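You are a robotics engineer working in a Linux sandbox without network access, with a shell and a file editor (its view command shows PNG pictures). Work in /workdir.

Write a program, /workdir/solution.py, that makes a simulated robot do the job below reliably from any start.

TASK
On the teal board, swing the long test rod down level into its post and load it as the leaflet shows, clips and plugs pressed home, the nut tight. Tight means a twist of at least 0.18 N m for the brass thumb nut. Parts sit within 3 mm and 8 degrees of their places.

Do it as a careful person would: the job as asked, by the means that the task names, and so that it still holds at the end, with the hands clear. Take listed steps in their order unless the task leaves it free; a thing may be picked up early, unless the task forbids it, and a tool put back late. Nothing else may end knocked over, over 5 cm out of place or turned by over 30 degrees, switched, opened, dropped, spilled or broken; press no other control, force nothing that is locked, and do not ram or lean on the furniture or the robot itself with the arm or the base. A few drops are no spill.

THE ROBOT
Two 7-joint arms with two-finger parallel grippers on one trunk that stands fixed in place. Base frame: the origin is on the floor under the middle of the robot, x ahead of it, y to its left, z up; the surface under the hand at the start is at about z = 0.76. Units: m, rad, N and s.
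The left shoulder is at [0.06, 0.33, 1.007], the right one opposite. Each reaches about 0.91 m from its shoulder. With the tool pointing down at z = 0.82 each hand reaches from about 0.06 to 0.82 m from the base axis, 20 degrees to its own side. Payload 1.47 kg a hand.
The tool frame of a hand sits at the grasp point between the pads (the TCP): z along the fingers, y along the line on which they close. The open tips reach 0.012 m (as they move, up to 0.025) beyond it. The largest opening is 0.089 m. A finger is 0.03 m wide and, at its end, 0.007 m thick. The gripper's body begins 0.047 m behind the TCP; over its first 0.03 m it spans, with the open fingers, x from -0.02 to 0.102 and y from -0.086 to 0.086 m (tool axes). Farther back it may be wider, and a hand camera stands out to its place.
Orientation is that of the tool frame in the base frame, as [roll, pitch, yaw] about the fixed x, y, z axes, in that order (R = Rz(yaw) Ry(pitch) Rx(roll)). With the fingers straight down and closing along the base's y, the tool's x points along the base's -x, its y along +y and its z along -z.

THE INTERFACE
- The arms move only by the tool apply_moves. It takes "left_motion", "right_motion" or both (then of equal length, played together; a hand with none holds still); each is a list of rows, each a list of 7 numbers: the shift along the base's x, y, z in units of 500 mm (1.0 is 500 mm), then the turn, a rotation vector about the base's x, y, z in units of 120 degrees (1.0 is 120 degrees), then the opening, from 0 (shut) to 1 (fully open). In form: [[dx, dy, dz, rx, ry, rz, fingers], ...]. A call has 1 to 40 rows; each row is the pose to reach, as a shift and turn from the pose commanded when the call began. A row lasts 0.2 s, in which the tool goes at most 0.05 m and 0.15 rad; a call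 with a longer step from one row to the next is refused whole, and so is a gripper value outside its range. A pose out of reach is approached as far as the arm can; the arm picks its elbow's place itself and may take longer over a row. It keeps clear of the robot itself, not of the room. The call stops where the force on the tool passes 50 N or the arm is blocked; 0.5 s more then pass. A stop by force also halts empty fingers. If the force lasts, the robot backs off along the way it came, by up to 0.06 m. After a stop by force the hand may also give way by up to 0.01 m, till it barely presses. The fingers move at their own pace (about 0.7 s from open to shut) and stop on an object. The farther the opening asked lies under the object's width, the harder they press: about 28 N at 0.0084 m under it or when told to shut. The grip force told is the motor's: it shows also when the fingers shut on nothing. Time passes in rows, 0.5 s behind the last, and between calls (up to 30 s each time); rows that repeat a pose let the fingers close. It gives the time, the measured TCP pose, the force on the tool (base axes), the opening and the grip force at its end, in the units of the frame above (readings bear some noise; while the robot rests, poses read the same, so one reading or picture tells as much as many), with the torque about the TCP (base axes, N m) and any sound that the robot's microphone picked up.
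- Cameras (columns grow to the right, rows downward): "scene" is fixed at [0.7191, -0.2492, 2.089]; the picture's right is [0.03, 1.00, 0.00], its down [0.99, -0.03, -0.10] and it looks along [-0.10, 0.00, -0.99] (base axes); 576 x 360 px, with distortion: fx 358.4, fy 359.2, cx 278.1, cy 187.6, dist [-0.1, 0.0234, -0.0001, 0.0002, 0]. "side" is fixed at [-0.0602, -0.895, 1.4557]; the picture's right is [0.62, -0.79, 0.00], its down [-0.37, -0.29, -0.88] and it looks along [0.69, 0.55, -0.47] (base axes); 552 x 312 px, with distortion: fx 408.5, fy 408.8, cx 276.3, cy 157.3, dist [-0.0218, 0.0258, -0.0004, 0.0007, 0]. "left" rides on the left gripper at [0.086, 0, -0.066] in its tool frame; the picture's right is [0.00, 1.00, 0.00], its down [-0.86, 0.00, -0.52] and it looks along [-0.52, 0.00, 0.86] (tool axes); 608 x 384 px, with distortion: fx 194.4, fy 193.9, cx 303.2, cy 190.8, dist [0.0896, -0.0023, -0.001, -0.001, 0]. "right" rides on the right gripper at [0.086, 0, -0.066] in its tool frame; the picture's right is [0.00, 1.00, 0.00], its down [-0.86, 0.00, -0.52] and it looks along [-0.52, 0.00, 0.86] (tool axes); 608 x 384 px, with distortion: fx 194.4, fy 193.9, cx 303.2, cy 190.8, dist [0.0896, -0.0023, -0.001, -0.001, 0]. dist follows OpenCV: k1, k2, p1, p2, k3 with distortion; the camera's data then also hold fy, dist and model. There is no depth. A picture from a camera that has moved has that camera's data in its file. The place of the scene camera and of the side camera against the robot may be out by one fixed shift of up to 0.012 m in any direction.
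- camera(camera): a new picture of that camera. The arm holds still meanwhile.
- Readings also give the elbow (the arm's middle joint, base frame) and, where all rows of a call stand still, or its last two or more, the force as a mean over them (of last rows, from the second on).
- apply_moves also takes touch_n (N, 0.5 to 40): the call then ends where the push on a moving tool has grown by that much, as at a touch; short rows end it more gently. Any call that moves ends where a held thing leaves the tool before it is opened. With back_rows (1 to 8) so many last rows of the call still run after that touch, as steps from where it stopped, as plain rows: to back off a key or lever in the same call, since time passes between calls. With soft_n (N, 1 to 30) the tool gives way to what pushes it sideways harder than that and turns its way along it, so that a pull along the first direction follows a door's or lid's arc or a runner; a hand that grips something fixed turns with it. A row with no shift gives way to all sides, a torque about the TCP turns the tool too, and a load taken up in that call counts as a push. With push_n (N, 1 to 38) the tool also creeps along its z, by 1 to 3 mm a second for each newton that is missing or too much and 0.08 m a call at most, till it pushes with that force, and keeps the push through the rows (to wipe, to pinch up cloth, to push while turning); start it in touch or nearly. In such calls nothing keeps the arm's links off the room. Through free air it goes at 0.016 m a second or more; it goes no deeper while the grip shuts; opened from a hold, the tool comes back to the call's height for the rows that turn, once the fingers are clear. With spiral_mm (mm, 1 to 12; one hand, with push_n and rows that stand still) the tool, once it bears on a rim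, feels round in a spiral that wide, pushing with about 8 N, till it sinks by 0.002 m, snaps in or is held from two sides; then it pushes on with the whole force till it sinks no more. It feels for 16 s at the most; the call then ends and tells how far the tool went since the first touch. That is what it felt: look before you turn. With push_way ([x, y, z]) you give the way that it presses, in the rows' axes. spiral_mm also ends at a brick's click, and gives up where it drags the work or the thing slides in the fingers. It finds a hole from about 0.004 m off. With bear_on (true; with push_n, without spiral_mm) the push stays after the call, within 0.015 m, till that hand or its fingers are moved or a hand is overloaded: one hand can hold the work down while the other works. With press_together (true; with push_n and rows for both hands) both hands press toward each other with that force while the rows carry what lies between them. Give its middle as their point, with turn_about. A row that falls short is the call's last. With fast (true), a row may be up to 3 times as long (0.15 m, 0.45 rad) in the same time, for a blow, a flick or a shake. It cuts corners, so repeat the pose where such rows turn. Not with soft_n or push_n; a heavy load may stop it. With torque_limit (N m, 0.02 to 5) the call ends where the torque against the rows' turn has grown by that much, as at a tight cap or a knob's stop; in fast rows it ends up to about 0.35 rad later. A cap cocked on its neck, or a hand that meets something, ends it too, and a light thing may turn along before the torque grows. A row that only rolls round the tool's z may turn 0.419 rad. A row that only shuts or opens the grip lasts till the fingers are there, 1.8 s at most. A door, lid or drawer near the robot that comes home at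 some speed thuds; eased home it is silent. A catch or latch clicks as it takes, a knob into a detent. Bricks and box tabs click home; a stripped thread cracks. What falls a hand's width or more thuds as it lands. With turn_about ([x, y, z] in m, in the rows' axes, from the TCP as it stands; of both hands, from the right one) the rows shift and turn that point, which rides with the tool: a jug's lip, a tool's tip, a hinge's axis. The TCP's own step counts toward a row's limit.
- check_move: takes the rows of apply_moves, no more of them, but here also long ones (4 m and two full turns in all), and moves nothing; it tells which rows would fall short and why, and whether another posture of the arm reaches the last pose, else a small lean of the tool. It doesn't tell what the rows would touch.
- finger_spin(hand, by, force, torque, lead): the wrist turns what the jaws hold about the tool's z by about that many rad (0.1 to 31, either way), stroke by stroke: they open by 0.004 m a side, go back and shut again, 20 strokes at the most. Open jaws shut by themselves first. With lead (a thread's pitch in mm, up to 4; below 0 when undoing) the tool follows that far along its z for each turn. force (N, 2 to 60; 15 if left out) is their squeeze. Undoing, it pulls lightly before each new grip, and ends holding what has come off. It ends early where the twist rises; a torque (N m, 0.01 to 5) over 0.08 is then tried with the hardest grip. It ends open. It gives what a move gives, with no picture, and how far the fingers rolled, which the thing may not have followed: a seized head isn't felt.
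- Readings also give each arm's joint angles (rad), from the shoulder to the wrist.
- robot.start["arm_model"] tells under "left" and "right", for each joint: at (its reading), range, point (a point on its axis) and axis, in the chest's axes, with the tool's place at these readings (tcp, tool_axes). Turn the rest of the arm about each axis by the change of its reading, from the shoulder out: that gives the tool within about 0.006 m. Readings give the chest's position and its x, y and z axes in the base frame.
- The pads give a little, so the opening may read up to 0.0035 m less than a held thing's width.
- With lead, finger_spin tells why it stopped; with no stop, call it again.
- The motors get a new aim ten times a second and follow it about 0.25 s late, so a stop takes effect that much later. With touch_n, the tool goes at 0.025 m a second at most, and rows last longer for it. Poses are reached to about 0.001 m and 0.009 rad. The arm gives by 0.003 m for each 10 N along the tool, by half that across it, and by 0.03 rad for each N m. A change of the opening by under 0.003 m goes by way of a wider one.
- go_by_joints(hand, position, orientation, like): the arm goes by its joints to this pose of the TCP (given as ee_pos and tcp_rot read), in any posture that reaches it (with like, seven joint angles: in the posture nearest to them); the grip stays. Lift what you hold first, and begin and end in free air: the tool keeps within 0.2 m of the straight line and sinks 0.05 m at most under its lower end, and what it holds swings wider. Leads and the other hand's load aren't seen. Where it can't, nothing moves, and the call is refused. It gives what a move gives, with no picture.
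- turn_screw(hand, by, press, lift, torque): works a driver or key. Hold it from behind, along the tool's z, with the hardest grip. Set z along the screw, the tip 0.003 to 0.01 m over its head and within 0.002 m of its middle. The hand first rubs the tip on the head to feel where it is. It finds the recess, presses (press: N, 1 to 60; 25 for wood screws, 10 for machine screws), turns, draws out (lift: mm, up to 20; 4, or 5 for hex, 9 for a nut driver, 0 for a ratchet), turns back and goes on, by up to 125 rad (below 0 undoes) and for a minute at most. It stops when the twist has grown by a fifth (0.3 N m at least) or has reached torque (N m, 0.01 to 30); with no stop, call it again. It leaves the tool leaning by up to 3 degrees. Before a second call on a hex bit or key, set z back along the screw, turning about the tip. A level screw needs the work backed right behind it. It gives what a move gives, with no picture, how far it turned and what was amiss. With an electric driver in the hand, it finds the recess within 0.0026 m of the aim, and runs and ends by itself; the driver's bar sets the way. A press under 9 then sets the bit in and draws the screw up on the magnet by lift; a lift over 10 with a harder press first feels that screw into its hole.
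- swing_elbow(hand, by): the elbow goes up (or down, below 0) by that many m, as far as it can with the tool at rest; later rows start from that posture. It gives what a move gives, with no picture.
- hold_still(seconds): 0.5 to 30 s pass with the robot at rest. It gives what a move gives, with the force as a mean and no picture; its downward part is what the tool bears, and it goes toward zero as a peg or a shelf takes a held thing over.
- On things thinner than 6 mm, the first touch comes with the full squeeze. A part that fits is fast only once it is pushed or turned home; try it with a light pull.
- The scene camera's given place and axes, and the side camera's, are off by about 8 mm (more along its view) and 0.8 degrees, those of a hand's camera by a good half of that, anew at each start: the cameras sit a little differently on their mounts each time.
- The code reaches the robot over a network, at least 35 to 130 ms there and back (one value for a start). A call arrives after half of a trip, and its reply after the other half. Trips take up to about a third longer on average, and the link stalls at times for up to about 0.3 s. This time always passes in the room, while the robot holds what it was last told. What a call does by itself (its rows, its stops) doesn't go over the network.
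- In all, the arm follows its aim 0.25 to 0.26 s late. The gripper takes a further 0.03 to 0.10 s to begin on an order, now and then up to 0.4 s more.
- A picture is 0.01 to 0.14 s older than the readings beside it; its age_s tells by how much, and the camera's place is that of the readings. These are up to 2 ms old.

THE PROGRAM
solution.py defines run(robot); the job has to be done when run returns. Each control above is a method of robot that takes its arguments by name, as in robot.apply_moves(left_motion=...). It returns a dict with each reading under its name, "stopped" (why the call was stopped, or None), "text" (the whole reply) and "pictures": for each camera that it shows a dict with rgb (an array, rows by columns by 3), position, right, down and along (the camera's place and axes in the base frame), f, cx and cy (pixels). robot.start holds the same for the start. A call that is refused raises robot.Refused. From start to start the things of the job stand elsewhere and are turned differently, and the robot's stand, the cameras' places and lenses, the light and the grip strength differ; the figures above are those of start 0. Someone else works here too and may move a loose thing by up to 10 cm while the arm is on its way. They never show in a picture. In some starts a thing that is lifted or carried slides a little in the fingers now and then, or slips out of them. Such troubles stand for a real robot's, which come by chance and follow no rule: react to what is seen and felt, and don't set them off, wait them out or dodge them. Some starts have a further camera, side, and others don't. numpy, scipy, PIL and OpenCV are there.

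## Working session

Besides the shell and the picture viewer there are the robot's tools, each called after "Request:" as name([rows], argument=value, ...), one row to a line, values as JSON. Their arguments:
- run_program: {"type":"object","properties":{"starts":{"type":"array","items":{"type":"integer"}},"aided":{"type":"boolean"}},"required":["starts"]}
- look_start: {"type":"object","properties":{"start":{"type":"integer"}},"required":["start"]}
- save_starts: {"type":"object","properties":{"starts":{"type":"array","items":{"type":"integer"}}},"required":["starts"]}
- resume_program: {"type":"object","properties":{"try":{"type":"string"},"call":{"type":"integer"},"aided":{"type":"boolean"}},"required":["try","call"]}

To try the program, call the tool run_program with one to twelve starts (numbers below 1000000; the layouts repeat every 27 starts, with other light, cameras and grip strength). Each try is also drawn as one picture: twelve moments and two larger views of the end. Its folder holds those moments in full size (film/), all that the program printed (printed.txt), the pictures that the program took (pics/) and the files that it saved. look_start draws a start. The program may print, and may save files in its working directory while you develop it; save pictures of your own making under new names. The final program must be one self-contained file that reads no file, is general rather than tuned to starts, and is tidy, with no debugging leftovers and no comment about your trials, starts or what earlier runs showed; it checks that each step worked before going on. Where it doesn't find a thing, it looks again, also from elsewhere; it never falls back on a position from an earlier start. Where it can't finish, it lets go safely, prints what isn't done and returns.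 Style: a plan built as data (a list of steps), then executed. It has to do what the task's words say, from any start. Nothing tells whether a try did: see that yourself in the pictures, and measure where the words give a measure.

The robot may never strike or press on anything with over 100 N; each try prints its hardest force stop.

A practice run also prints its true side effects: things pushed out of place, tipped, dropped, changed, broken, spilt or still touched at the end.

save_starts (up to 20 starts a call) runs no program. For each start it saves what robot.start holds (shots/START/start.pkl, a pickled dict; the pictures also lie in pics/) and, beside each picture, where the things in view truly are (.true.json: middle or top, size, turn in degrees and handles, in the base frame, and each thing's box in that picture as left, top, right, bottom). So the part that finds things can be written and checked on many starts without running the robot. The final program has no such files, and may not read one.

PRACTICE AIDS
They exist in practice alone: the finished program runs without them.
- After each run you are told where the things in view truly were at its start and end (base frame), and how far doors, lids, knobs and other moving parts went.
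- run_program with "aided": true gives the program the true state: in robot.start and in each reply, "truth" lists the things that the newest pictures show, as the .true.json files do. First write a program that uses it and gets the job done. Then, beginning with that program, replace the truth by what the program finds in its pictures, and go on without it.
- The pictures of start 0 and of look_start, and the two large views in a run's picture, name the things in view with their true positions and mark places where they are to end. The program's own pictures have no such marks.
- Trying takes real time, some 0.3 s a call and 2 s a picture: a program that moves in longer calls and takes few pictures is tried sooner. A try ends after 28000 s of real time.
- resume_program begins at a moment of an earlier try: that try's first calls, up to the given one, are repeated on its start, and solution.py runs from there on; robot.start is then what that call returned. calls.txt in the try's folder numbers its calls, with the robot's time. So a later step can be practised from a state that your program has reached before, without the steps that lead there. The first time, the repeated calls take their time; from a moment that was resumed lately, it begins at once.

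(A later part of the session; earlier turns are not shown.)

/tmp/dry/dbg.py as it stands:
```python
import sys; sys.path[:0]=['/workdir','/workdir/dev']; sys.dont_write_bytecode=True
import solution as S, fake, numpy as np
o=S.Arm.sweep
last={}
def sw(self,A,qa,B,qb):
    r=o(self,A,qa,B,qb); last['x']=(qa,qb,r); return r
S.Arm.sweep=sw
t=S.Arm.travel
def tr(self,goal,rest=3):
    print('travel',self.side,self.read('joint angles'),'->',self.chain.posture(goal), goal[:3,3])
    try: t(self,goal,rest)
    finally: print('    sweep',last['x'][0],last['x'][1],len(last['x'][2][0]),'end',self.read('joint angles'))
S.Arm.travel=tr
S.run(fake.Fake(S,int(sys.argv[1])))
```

View /workdir/view/a.png

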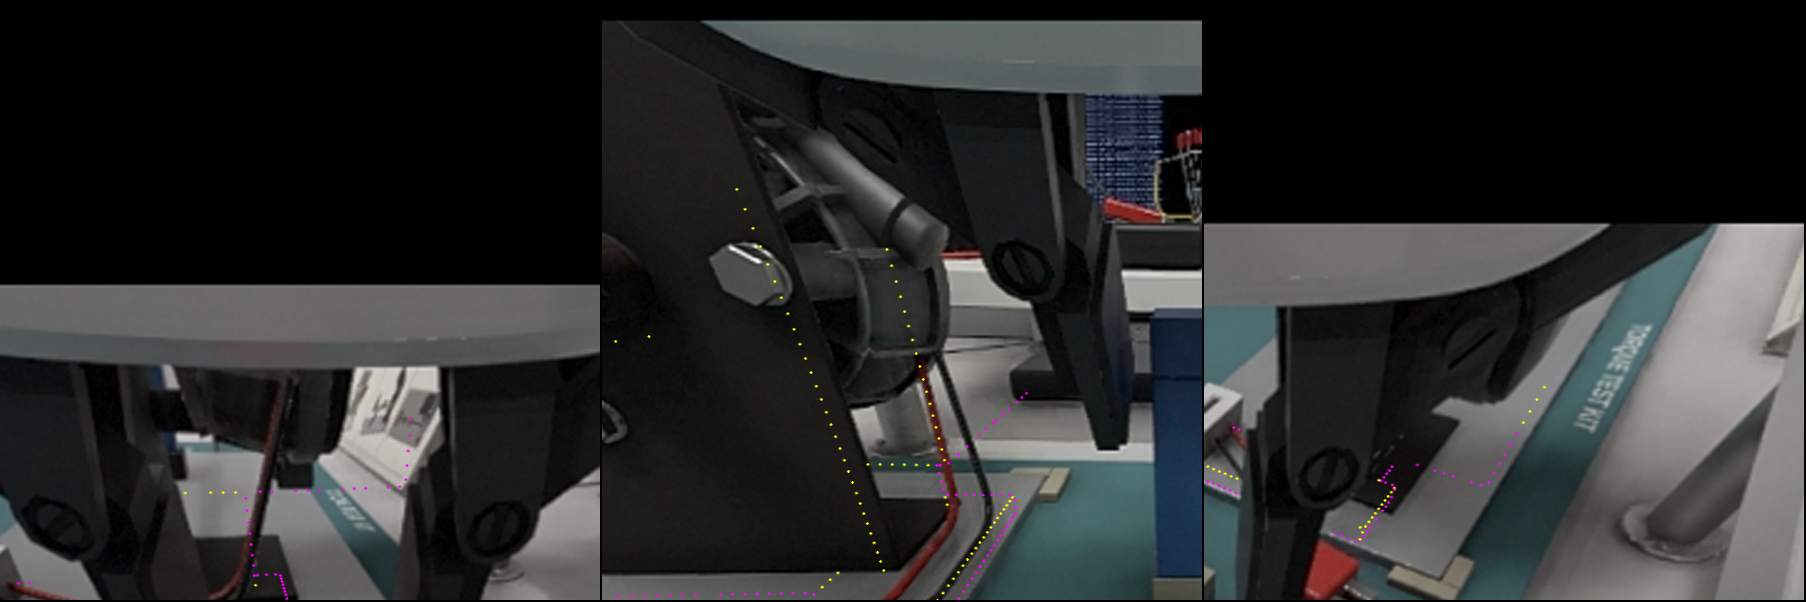

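```bash
cd /workdir; wc -l dev/s*.py dev/dbg.py solution.py; cat dev/build.sh
```

```text
   133 dev/s1_geo.py
   307 dev/s2_arm.py
   278 dev/s3_vis.py
    44 dev/s4_models.py
    76 dev/s5_parts.py
   275 dev/s6_find.py
   287 dev/s7_eyes.py
   292 dev/s8_grasp.py
   321 dev/s9_work.py
  2072 dev/sol_017.py
     4 dev/sub.py
    79 dev/dbg.py
  2072 solution.py
  6240 total
#!/bin/bash
# build.sh [dbg [extra python line]]
cd /workdir; cat dev/s[1-9]_*.py > solution.py
if [ "$1" = dbg ]; then cat dev/dbg.py >> solution.py; echo "$2" >> solution.py; fi
python3 -B -c "import solution" && wc -l solution.py
```

```bash
cd /workdir; cat dev/s1_geo.py dev/s2_arm.py
```

```text
import contextlib
import functools
import itertools
import re

import cv2
import numpy as np
from scipy import ndimage
from scipy.spatial.transform import Rotation

MM = 0.001
X, Y, Z = np.eye(3)
TABLE, BOARD_TOP = 0.760, 0.772


class Trouble(Exception):
    """A step did not work out; it may be tried again."""


# ---------------------------------------------------------------- poses and boxes

def unit(v):
    v = np.asarray(v, float)
    return v / np.linalg.norm(v, axis=-1, keepdims=True)


def rotation(vector):
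    return cv2.Rodrigues(np.asarray(vector, float))[0]


def rotvec(R):
    return Rotation.from_matrix(R[:3, :3]).as_rotvec()


def pose(p=(0, 0, 0), R=None):
    T = np.eye(4)
    T[:3, 3] = p
    if R is not None:
        T[:3, :3] = R
    return T


def turn(axis, degrees):
    return pose(R=rotation(np.asarray(axis) * np.radians(degrees)))


def inverse(T):
    return pose(-T[:3, :3].T @ T[:3, 3], T[:3, :3].T)


def apply(T, points):
    return np.asarray(points, float) @ T[:3, :3].T + T[:3, 3]


def shifted(T, by):
    return pose(by) @ T


def nudged(T, twist):
    """T moved by twist[:3] and turned about its own origin by twist[3:], in the parent's axes."""
    return pose(T[:3, 3] + twist[:3], rotation(twist[3:]) @ T[:3, :3])


def offset(A, B):
    """The twist that takes pose A to pose B."""
    return np.r_[B[:3, 3] - A[:3, 3], rotvec(B[:3, :3] @ A[:3, :3].T)]


def apart(A, B):
    """Distance (m) and angle (degrees) between two poses."""
    d = offset(A, B)
    return np.linalg.norm(d[:3]), np.degrees(np.linalg.norm(d[3:]))


def finer(path, step):
    """A path with poses put in between, so that none is more than a step (m) or 0.13 rad from the next."""
    out = list(path[:1])
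    for A, B in zip(path, path[1:]):
        d = offset(A, B)
        count = int(max(np.linalg.norm(d[:3]) / step, np.linalg.norm(d[3:]) / 0.13) - 0.01) + 1
        out += [nudged(A, d * i / count) for i in range(1, count + 1)]
    return out


def axes_from(z, y):
    z = unit(z)
    y = unit(y - z * (z @ y))
    return np.column_stack([np.cross(y, z), y, z])


def attitude(yaw, lean=0.0):
    """Tool pointing down. At yaw 0 the camera is on the robot's side; lean > 0 raises the camera."""
    return turn(Z, yaw) @ turn(Y, lean + 180)


def box(x, y, z, frame=None):
    """A box given by its extents in mm, as a matrix that maps the unit cube onto it."""
    lo, hi = np.sort(np.array([x, y, z], float) * MM).T
    B = pose((lo + hi) / 2, np.diag((hi - lo) / 2))
    return B if frame is None else frame @ B


def beam(a, b, half):
    along = unit(b - a)
    R = axes_from(along, Y if abs(along[1]) < 0.9 else X)
    return pose((a + b) / 2, R * [half, half, np.linalg.norm(b - a) / 2])


def gaps(first, second, within=0.05):
    """Clearance between every pair of boxes (separating axes), capped at `within`."""
    first, second = np.asarray(first), np.asarray(second)
    out = np.full((len(first), len(second)), within)
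    middles, halves = ([B[:, :3, 3] for B in (first, second)], [np.abs(B[:, :3, :3]).sum(-1) for B in (first, second)])
    near = np.ones(out.shape, bool)
    for k in range(3):
        near &= np.abs(middles[0][:, k, None] - middles[1][:, k]) - halves[0][:, k, None] - halves[1][:, k] < within
    i, j = np.nonzero(near)
    if len(i):
        a, b = first[i, :3, :3].swapaxes(1, 2), second[j, :3, :3].swapaxes(1, 2)
        ua, ub = unit(a), unit(b)
        lines = np.concatenate([ua, ub, np.cross(ua[:, :, None], ub[:, None]).reshape(-1, 9, 3)], 1)
        lines /= np.maximum(np.linalg.norm(lines, axis=2, keepdims=True), 1e-6)
        spread = np.abs(lines @ np.concatenate([a, b], 1).swapaxes(1, 2)).sum(2)
        gap = np.abs(lines @ (middles[0][i] - middles[1][j])[..., None])[..., 0] - spread
        out[i, j] = np.minimum(np.where(spread > 1e-5, gap, -1).max(1), within)
    return out


def room(groups, boxes, within):
    """The least clearance of every box in equal groups of boxes, capped at `within`."""
    flat = groups.reshape(-1, 4, 4)
    pieces = [gaps(flat[i:i + 400], boxes, within).min(1) for i in range(0, len(flat), 400)]
    return np.concatenate(pieces + [[]]).reshape(groups.shape[:2])

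# ---------------------------------------------------------------- the robot

FULL_OPENING = 0.089
MARGIN = 0.014
LOADED_STEP = 0.015
CAMERA_MOUNT = pose([0.0865, 0, -0.0658], axes_from([-0.5171, 0, 0.8559], np.array([-0.8559, 0, -0.5171])))


def tip_reach(opening):
    """How far the finger tips reach beyond the TCP; they swing forward as they close."""
    return np.sqrt(0.055 ** 2 - (opening / 2 - 0.009) ** 2) - 0.0299


def hand_boxes(opening):
    """The hand in its tool frame: two finger tips, eight more pieces of the fingers, then body, wrist and camera."""
    w, t = opening / 2 / MM, tip_reach(opening) / MM
    pieces = [(15.5, 0, 7.3, 0, 12), (15.5, 0, 13, 12, 38), (15.5, 0, 18, 38, 50), (15.5, 2, 29, 50, 68),
              (8, 15, 54 - 0.27 * w, 56, 90)]
    fingers = [box((-half, half), (s * (w + inner), s * (w + outer)), (t - far, t - near))
               for half, inner, outer, near, far in pieces for s in (1, -1)]
    return np.array(fingers + [
        box((-22, 30), (-53, 53), (-80, -47)), box((-34, 36), (-53, 53), (-150, -80)),
        box((-38, 38), (-53, 38), (-180, -150)), box((-38, 38), (-38, 38), (-285, -180)),
        box((-56, -28), (-18, 18), (-121, -80)), box((-18, 18), (-13, 13), (-32, -1), CAMERA_MOUNT),
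        beam(np.array([0.035, 0, -0.123]), np.array([0.088, 0, -0.089]), 0.006)])


class Chain:
    """Kinematics of one arm, from the model that the robot gives."""

    def __init__(self, start, side):
        model = start["arm_model"][side]
        chest = pose(start["chest position"], np.array(start["chest axes"]).T)
        self.zero = np.array(model["at"])
        self.low, self.high = np.array(model["range"]).T
        self.points = apply(chest, model["point"])
        self.axes = unit(model["axis"]) @ chest[:3, :3].T
        tool_axes = Rotation.from_matrix(np.array(model["tool_axes"]).T).as_matrix()
        self.tool = chest @ pose(model["tcp"], tool_axes)
        self.column = box((-80, 80), (-80, 80), (-400, 75), pose(self.points[0]))

    def forward(self, q):
        T, points, axes = np.eye(4), np.empty((7, 3)), np.empty((7, 3))
        for i, angle in enumerate(q - self.zero):
            points[i], axes[i] = T[:3, :3] @ self.points[i] + T[:3, 3], T[:3, :3] @ self.axes[i]
            R = rotation(self.axes[i] * angle)
            T = T @ pose(self.points[i] - R @ self.points[i], R)
        return T @ self.tool, points, axes

    def solve(self, goal, q, upright=0.0, rounds=25, endless_roll=False):
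        """Joint angles near q that reach the goal, or None; `upright` pulls the elbow to the top."""
        slack = np.r_[np.zeros(6), 9.0 * endless_roll]
        low, high = self.low - slack, self.high + slack
        for _ in range(rounds):
            T, points, axes = self.forward(q)
            miss = np.r_[goal[:3, 3] - T[:3, 3], 0.3 * cv2.Rodrigues(goal[:3, :3] @ T[:3, :3].T)[0][:, 0]]
            size = np.linalg.norm(miss)
            if size < 5e-4:
                return q
            J = np.vstack([np.cross(axes, T[:3, 3] - points).T, 0.3 * axes.T])
            pull = -upright * min(1.0, size * 20) * q * [0, 0, 1, 0, 0, 0, 0]
            for _ in range(2):
                step = pull + J.T @ np.linalg.solve(J @ J.T + 2e-4 * np.eye(6), miss - J @ pull)
                jammed = ((q <= low + 1e-6) & (step < 0)) | ((q >= high - 1e-6) & (step > 0))
                if not jammed.any():
                    break
                J = J * ~jammed
            q = np.clip(q + step / max(1.0, np.abs(step).max() / 0.5), low, high)
        return None

    def posture(self, goal):
        """The elbow-up posture for a tool pose, or None if there is none well inside the joint ranges."""
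        wrist = goal[:3, 3] - 0.247 * goal[:3, 2] - self.points[0]
        if np.linalg.norm(wrist) > 0.74:
            return None
        q = np.array([np.arctan2(wrist[1], wrist[0]) * self.axes[0, 2], -0.1, 0, 2.0, 0, 1.0, 0])
        T, _, axes = self.forward(q)
        q[6] = rotvec(goal[:3, :3] @ T[:3, :3].T) @ axes[6]
        q = self.solve(goal, q, upright=0.5, rounds=30, endless_roll=True)
        if q is None:
            return None
        q[6] = (q[6] + np.pi) % (2 * np.pi) - np.pi
        return q if self.slack(q) > 0 else None

    def track(self, path, q):
        """The postures that the arm goes through along a path, or None if it comes near the end of its range."""
        postures = []
        for T in path:
            q = self.solve(T, q, upright=0.5)
            if q is None or self.slack(q) < -0.1:
                return None
            postures.append(q)
        return postures

    def slack(self, q):
        """How far (rad) a posture lies inside the range in which the arm follows rows well."""
        return min(np.minimum(q - self.low, self.high - q).min() - 0.22, q[3] - 0.6, q[5] - 0.25, 0.9 - abs(q[2]))

    def link_boxes(self, q):
        """The wrist, the forearm's end, which bulges to one side, and the rest of the forearm."""
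        _, p, axes = self.forward(q)
        forearm = pose(p[4], axes_from(axes[4] * np.sign(axes[4] @ (p[3] - p[4])), axes[5]))
        return np.array([beam(p[6], p[4], 0.05), box((-50, 50), (-98, 52), (-48, 200), forearm),
                         beam(apply(forearm, 0.2 * Z), p[3], 0.065)])


class Hold:
    """A part in a hand: its pose in the tool's frame, its width between the pads, and whether that pose is only rough."""

    def __init__(self, part, T, width, rough):
        self.part, self.T, self.width, self.rough = part, T, width, rough


class Arm:
    """One arm: its readings, straight moves, and planned travel among obstacles."""

    def __init__(self, robot, side, obstacles):
        self.robot, self.side, self.obstacles = robot, side, obstacles
        self.chain = Chain(robot.start, side)
        self.sign = 1 if side == "left" else -1
        self.home = pose([0.24, 0.46 * self.sign, 1.06]) @ attitude(90 * self.sign)
        self.reply = dict(robot.start, stopped=None)
        self.order = FULL_OPENING
        self.hold = None
        self.trail, self.failures = [], []
        self.clicks = 0

    def read(self, name):
        return np.array(self.reply[f"{self.side}_{name}"])

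    @property
    def tool(self):
        return pose(self.read("ee_pos"), Rotation.from_euler("xyz", self.read("tcp_rot")).as_matrix())

    @property
    def opening(self):
        return float(self.read("opening"))

    @property
    def parked(self):
        return apart(self.tool, self.home)[0] < 0.03

    @property
    def emptied(self):
        """Whether the last move ended with nothing between the fingers."""
        return self.opening < 0.003 or "left the" in (self.reply["stopped"] or "")

    def body(self):
        """Boxes round the whole arm, with room to spare, for the other arm to keep away from."""
        q = self.read("joint angles")
        joints = self.chain.forward(q)[1]
        return np.concatenate([self.tool @ hand_boxes(self.opening), self.chain.link_boxes(q), [beam(joints[0], joints[3], 0.09)]])

    def rows(self, twists, **options):
        """Run rows given as twists from the commanded pose; returns why they stopped, if they did."""
        scale = np.repeat([0.5, np.radians(120)], 3)
        fingers = float(np.clip(self.order / FULL_OPENING, 0, 1))
        rows = [(np.asarray(twist) / scale).tolist() + [fingers] for twist in twists]
        self.reply = self.robot.apply_moves(**{f"{self.side}_motion": rows}, **options)
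        self.clicks += bool(re.search("heard:.*(snap|click)", self.reply["text"]))
        return self.reply["stopped"]

    def push(self, force, seconds=0.6, **options):
        """Press straight down."""
        self.rows([np.zeros(6)] * round(seconds / 0.2), push_n=force, push_way=[0, 0, -1], **options)

    def follow(self, path, rest=0, **options):
        """Run a list of closely spaced poses that begins at the present one."""
        while len(path) > 1:
            far = [i for i, T in enumerate(path) if i > 34 or apart(path[0], T)[1] > 150]
            count = far[0] if far else len(path)
            twists = [offset(path[0], T) for T in path[1:count]]
            stopped = self.rows(twists + twists[-1:] * (rest if count == len(path) else 0), **options)
            if stopped:
                return stopped
            path = path[count - 1:]
        return None

    def straight(self, goal, step=0.04, rest=0, **options):
        return self.follow(finer([self.tool, goal], step), rest, **options)

    def settle(self, goal, within=0.3 * MM):
        """Take out what is left between the measured pose and the goal."""
        for _ in range(4):
            distance, angle = apart(self.tool, goal)
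            if distance < within and angle < 0.3:
                break
            self.straight(goal, rest=3)

    def fingers(self, opening):
        self.order = opening
        self.rows([np.zeros(6)] * 3)

    def prepare(self, opening):
        """Open or shut the empty fingers, after leaving any place where they would meet something."""
        if abs(opening - self.order) < MM:
            return
        boxes = self.obstacles(self)
        swept = np.concatenate([hand_boxes(size)[:10] for size in np.linspace(self.opening, opening, 5)])
        if gaps(self.tool @ swept, boxes).min() < 0.008:
            ways = [path for path, _ in self.exits(self.tool, self.read("joint angles"), boxes, self.way_back())
                    if gaps(path[-1] @ swept, boxes).min() > 0.008]
            if not ways or self.follow(ways[0], rest=1):
                raise Trouble(f"no room for the {self.side} fingers")
        self.fingers(opening)

    def clearance(self, T, q, boxes):
        """The least gap between the boxes and the hand, with its load, and with its arm if a posture is given."""
        mine = [T @ hand_boxes(self.opening)]
        mine += [T @ self.hold.T @ self.hold.part.solids] if self.hold else []
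        mine += [] if q is None else [self.chain.link_boxes(q)]
        return gaps(np.concatenate(mine), boxes).min()

    def sweep(self, A, qa, B, qb):
        """Poses and postures from A to B along a straight line in joint space."""
        ends = [offset(self.chain.forward(q)[0], T) for q, T in ((qa, A), (qb, B))]
        count = max(1, int(max(apart(A, B)[0] / 0.04, apart(A, B)[1] / 8)))
        while True:
            shares = np.linspace(0, 1, count + 1)
            joints = [qa + (qb - qa) * s for s in shares]
            path = [nudged(self.chain.forward(q)[0], ends[0] * (1 - s) + ends[1] * s)
                    for q, s in zip(joints, shares)]
            steps = np.array([apart(a, b) for a, b in zip(path, path[1:])]).max(0) / [0.045, 8.0]
            if steps.max() <= 1:
                return path, joints
            count = int(count * steps.max()) + 1

    def way_back(self):
        return finer([self.tool, self.trail[-1]], 0.04)[1:] + self.trail[-2::-1] if self.trail else []

    def exits(self, T, q, boxes, trail=()):
        """Ways out of a pose into free air, short ones first, as (path, posture at its end)."""
        here = self.clearance(T, q, boxes)
        ways = [Z, -T[:3, 2], unit(Z - T[:3, 2] - 1.5 * X), unit(0.3 * Z - X), unit(2 * Z + Y), unit(2 * Z - Y), unit(2 * Z + X)]
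        stride = 0.008 if self.hold else 0.025
        paths = [[shifted(T, way * stride * i) for i in range(1, 17)] for way in ways] + [list(trail)]
        found = [([T], q)] if here >= MARGIN else []
        for path in paths:
            at = q
            for i, step in enumerate(path, 1):
                at = self.chain.solve(step, at)
                gap = -1 if at is None else self.clearance(step, at, boxes)
                if gap < min(0.6 * MARGIN, here - 0.5 * MM):
                    break
                if (i % 3 == 2 or i == len(path)) and gap >= MARGIN:
                    found.append(([T] + path[:i], at))
        return sorted(found, key=lambda item: len(item[0]))

    @staticmethod
    def pairs(ways_out, ways_in):
        return sorted(itertools.product(ways_out, ways_in), key=lambda ab: len(ab[0][0]) + len(ab[1][0]))

    def crossing(self, ways_out, ways_in, boxes, tries):
        """The shortest free path made of a way out, a sweep of the joints, and a way in."""
        for (out, qa), (back, qb) in self.pairs(ways_out, ways_in)[:tries]:
            path, joints = self.sweep(out[-1], qa, back[-1], qb)
            checks = list(zip(path, joints)) + [(nudged(a, offset(a, b) / 2), None) for a, b in zip(path, path[1:])]
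            shuffled = np.random.default_rng(0).permutation(len(checks))
            if all(self.clearance(*checks[i], boxes) >= MARGIN for i in shuffled):
                return out[:-1] + path + back[-2::-1]
        return None

    def passable(self, path, q, boxes):
        """Whether the arm can follow a path from a posture without meeting anything."""
        postures = self.chain.track(path, q)
        return postures is not None and all(self.clearance(T, q, boxes) > 0.6 * MARGIN for T, q in zip(path, postures))

    def route(self, goal, preferred):
        """A free path to the goal, or None: a preferred one, a direct one, or one by a high pose on the arm's own side."""
        q_goal = self.chain.posture(goal)
        if q_goal is None:
            return None
        boxes, start = self.obstacles(self), self.tool
        ways_out, ways_in = self.exits(start, self.read("joint angles"), boxes, self.way_back()), self.exits(goal, q_goal, boxes)
        for (out, qa), (back, qb) in self.pairs(ways_out[:2], ways_in[:2])[::3] if preferred else ():
            for path in itertools.islice(preferred(self.sweep(out[-1], qa, back[-1], qb)[0], (qa, qb), boxes), 12):
                if self.passable(path, qa, boxes):
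                    return out[:-1] + path + back[-2::-1]
        path = self.crossing(ways_out, ways_in, boxes, 80)
        for place, yaw in itertools.product([(0.28, 0.22, 1.08), (0.36, 0.38, 1.14), (0.40, 0.1, 1.16)], (120, 200, 60, 270)):
            if path or not ways_out or not ways_in:
                break
            hub = pose(np.multiply(place, [1, self.sign, 1])) @ attitude(yaw * self.sign)
            via = [([hub], self.chain.posture(hub))]
            if via[0][1] is not None:
                first = self.crossing(ways_out, via, boxes, 25)
                last = first and self.crossing(via, ways_in, boxes, 25)
                path = last and first + last[1:]
        return path

    def travel(self, goal, rest=3, preferred=None):
        for _ in range(2):
            path = self.route(goal, preferred)
            if path is None:
                self.failures.append(goal)
                raise Trouble(f"no free way for the {self.side} hand")
            stopped = self.follow(finer(path, LOADED_STEP) if self.hold else path, rest)
            self.trail = path[:1 + int(np.argmin([sum(apart(T, self.tool) * np.array([1, 0.003])) for T in path]))]
            if stopped:
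                self.failures += [] if self.hold and self.emptied else [goal]
                raise Trouble(f"the {self.side} hand was stopped on its way: {stopped}")
            distance, angle = apart(self.tool, goal)
            if distance < 0.008 and angle < 3:
                return
        self.failures.append(goal)
        raise Trouble(f"the {self.side} hand fell short of its goal")
```

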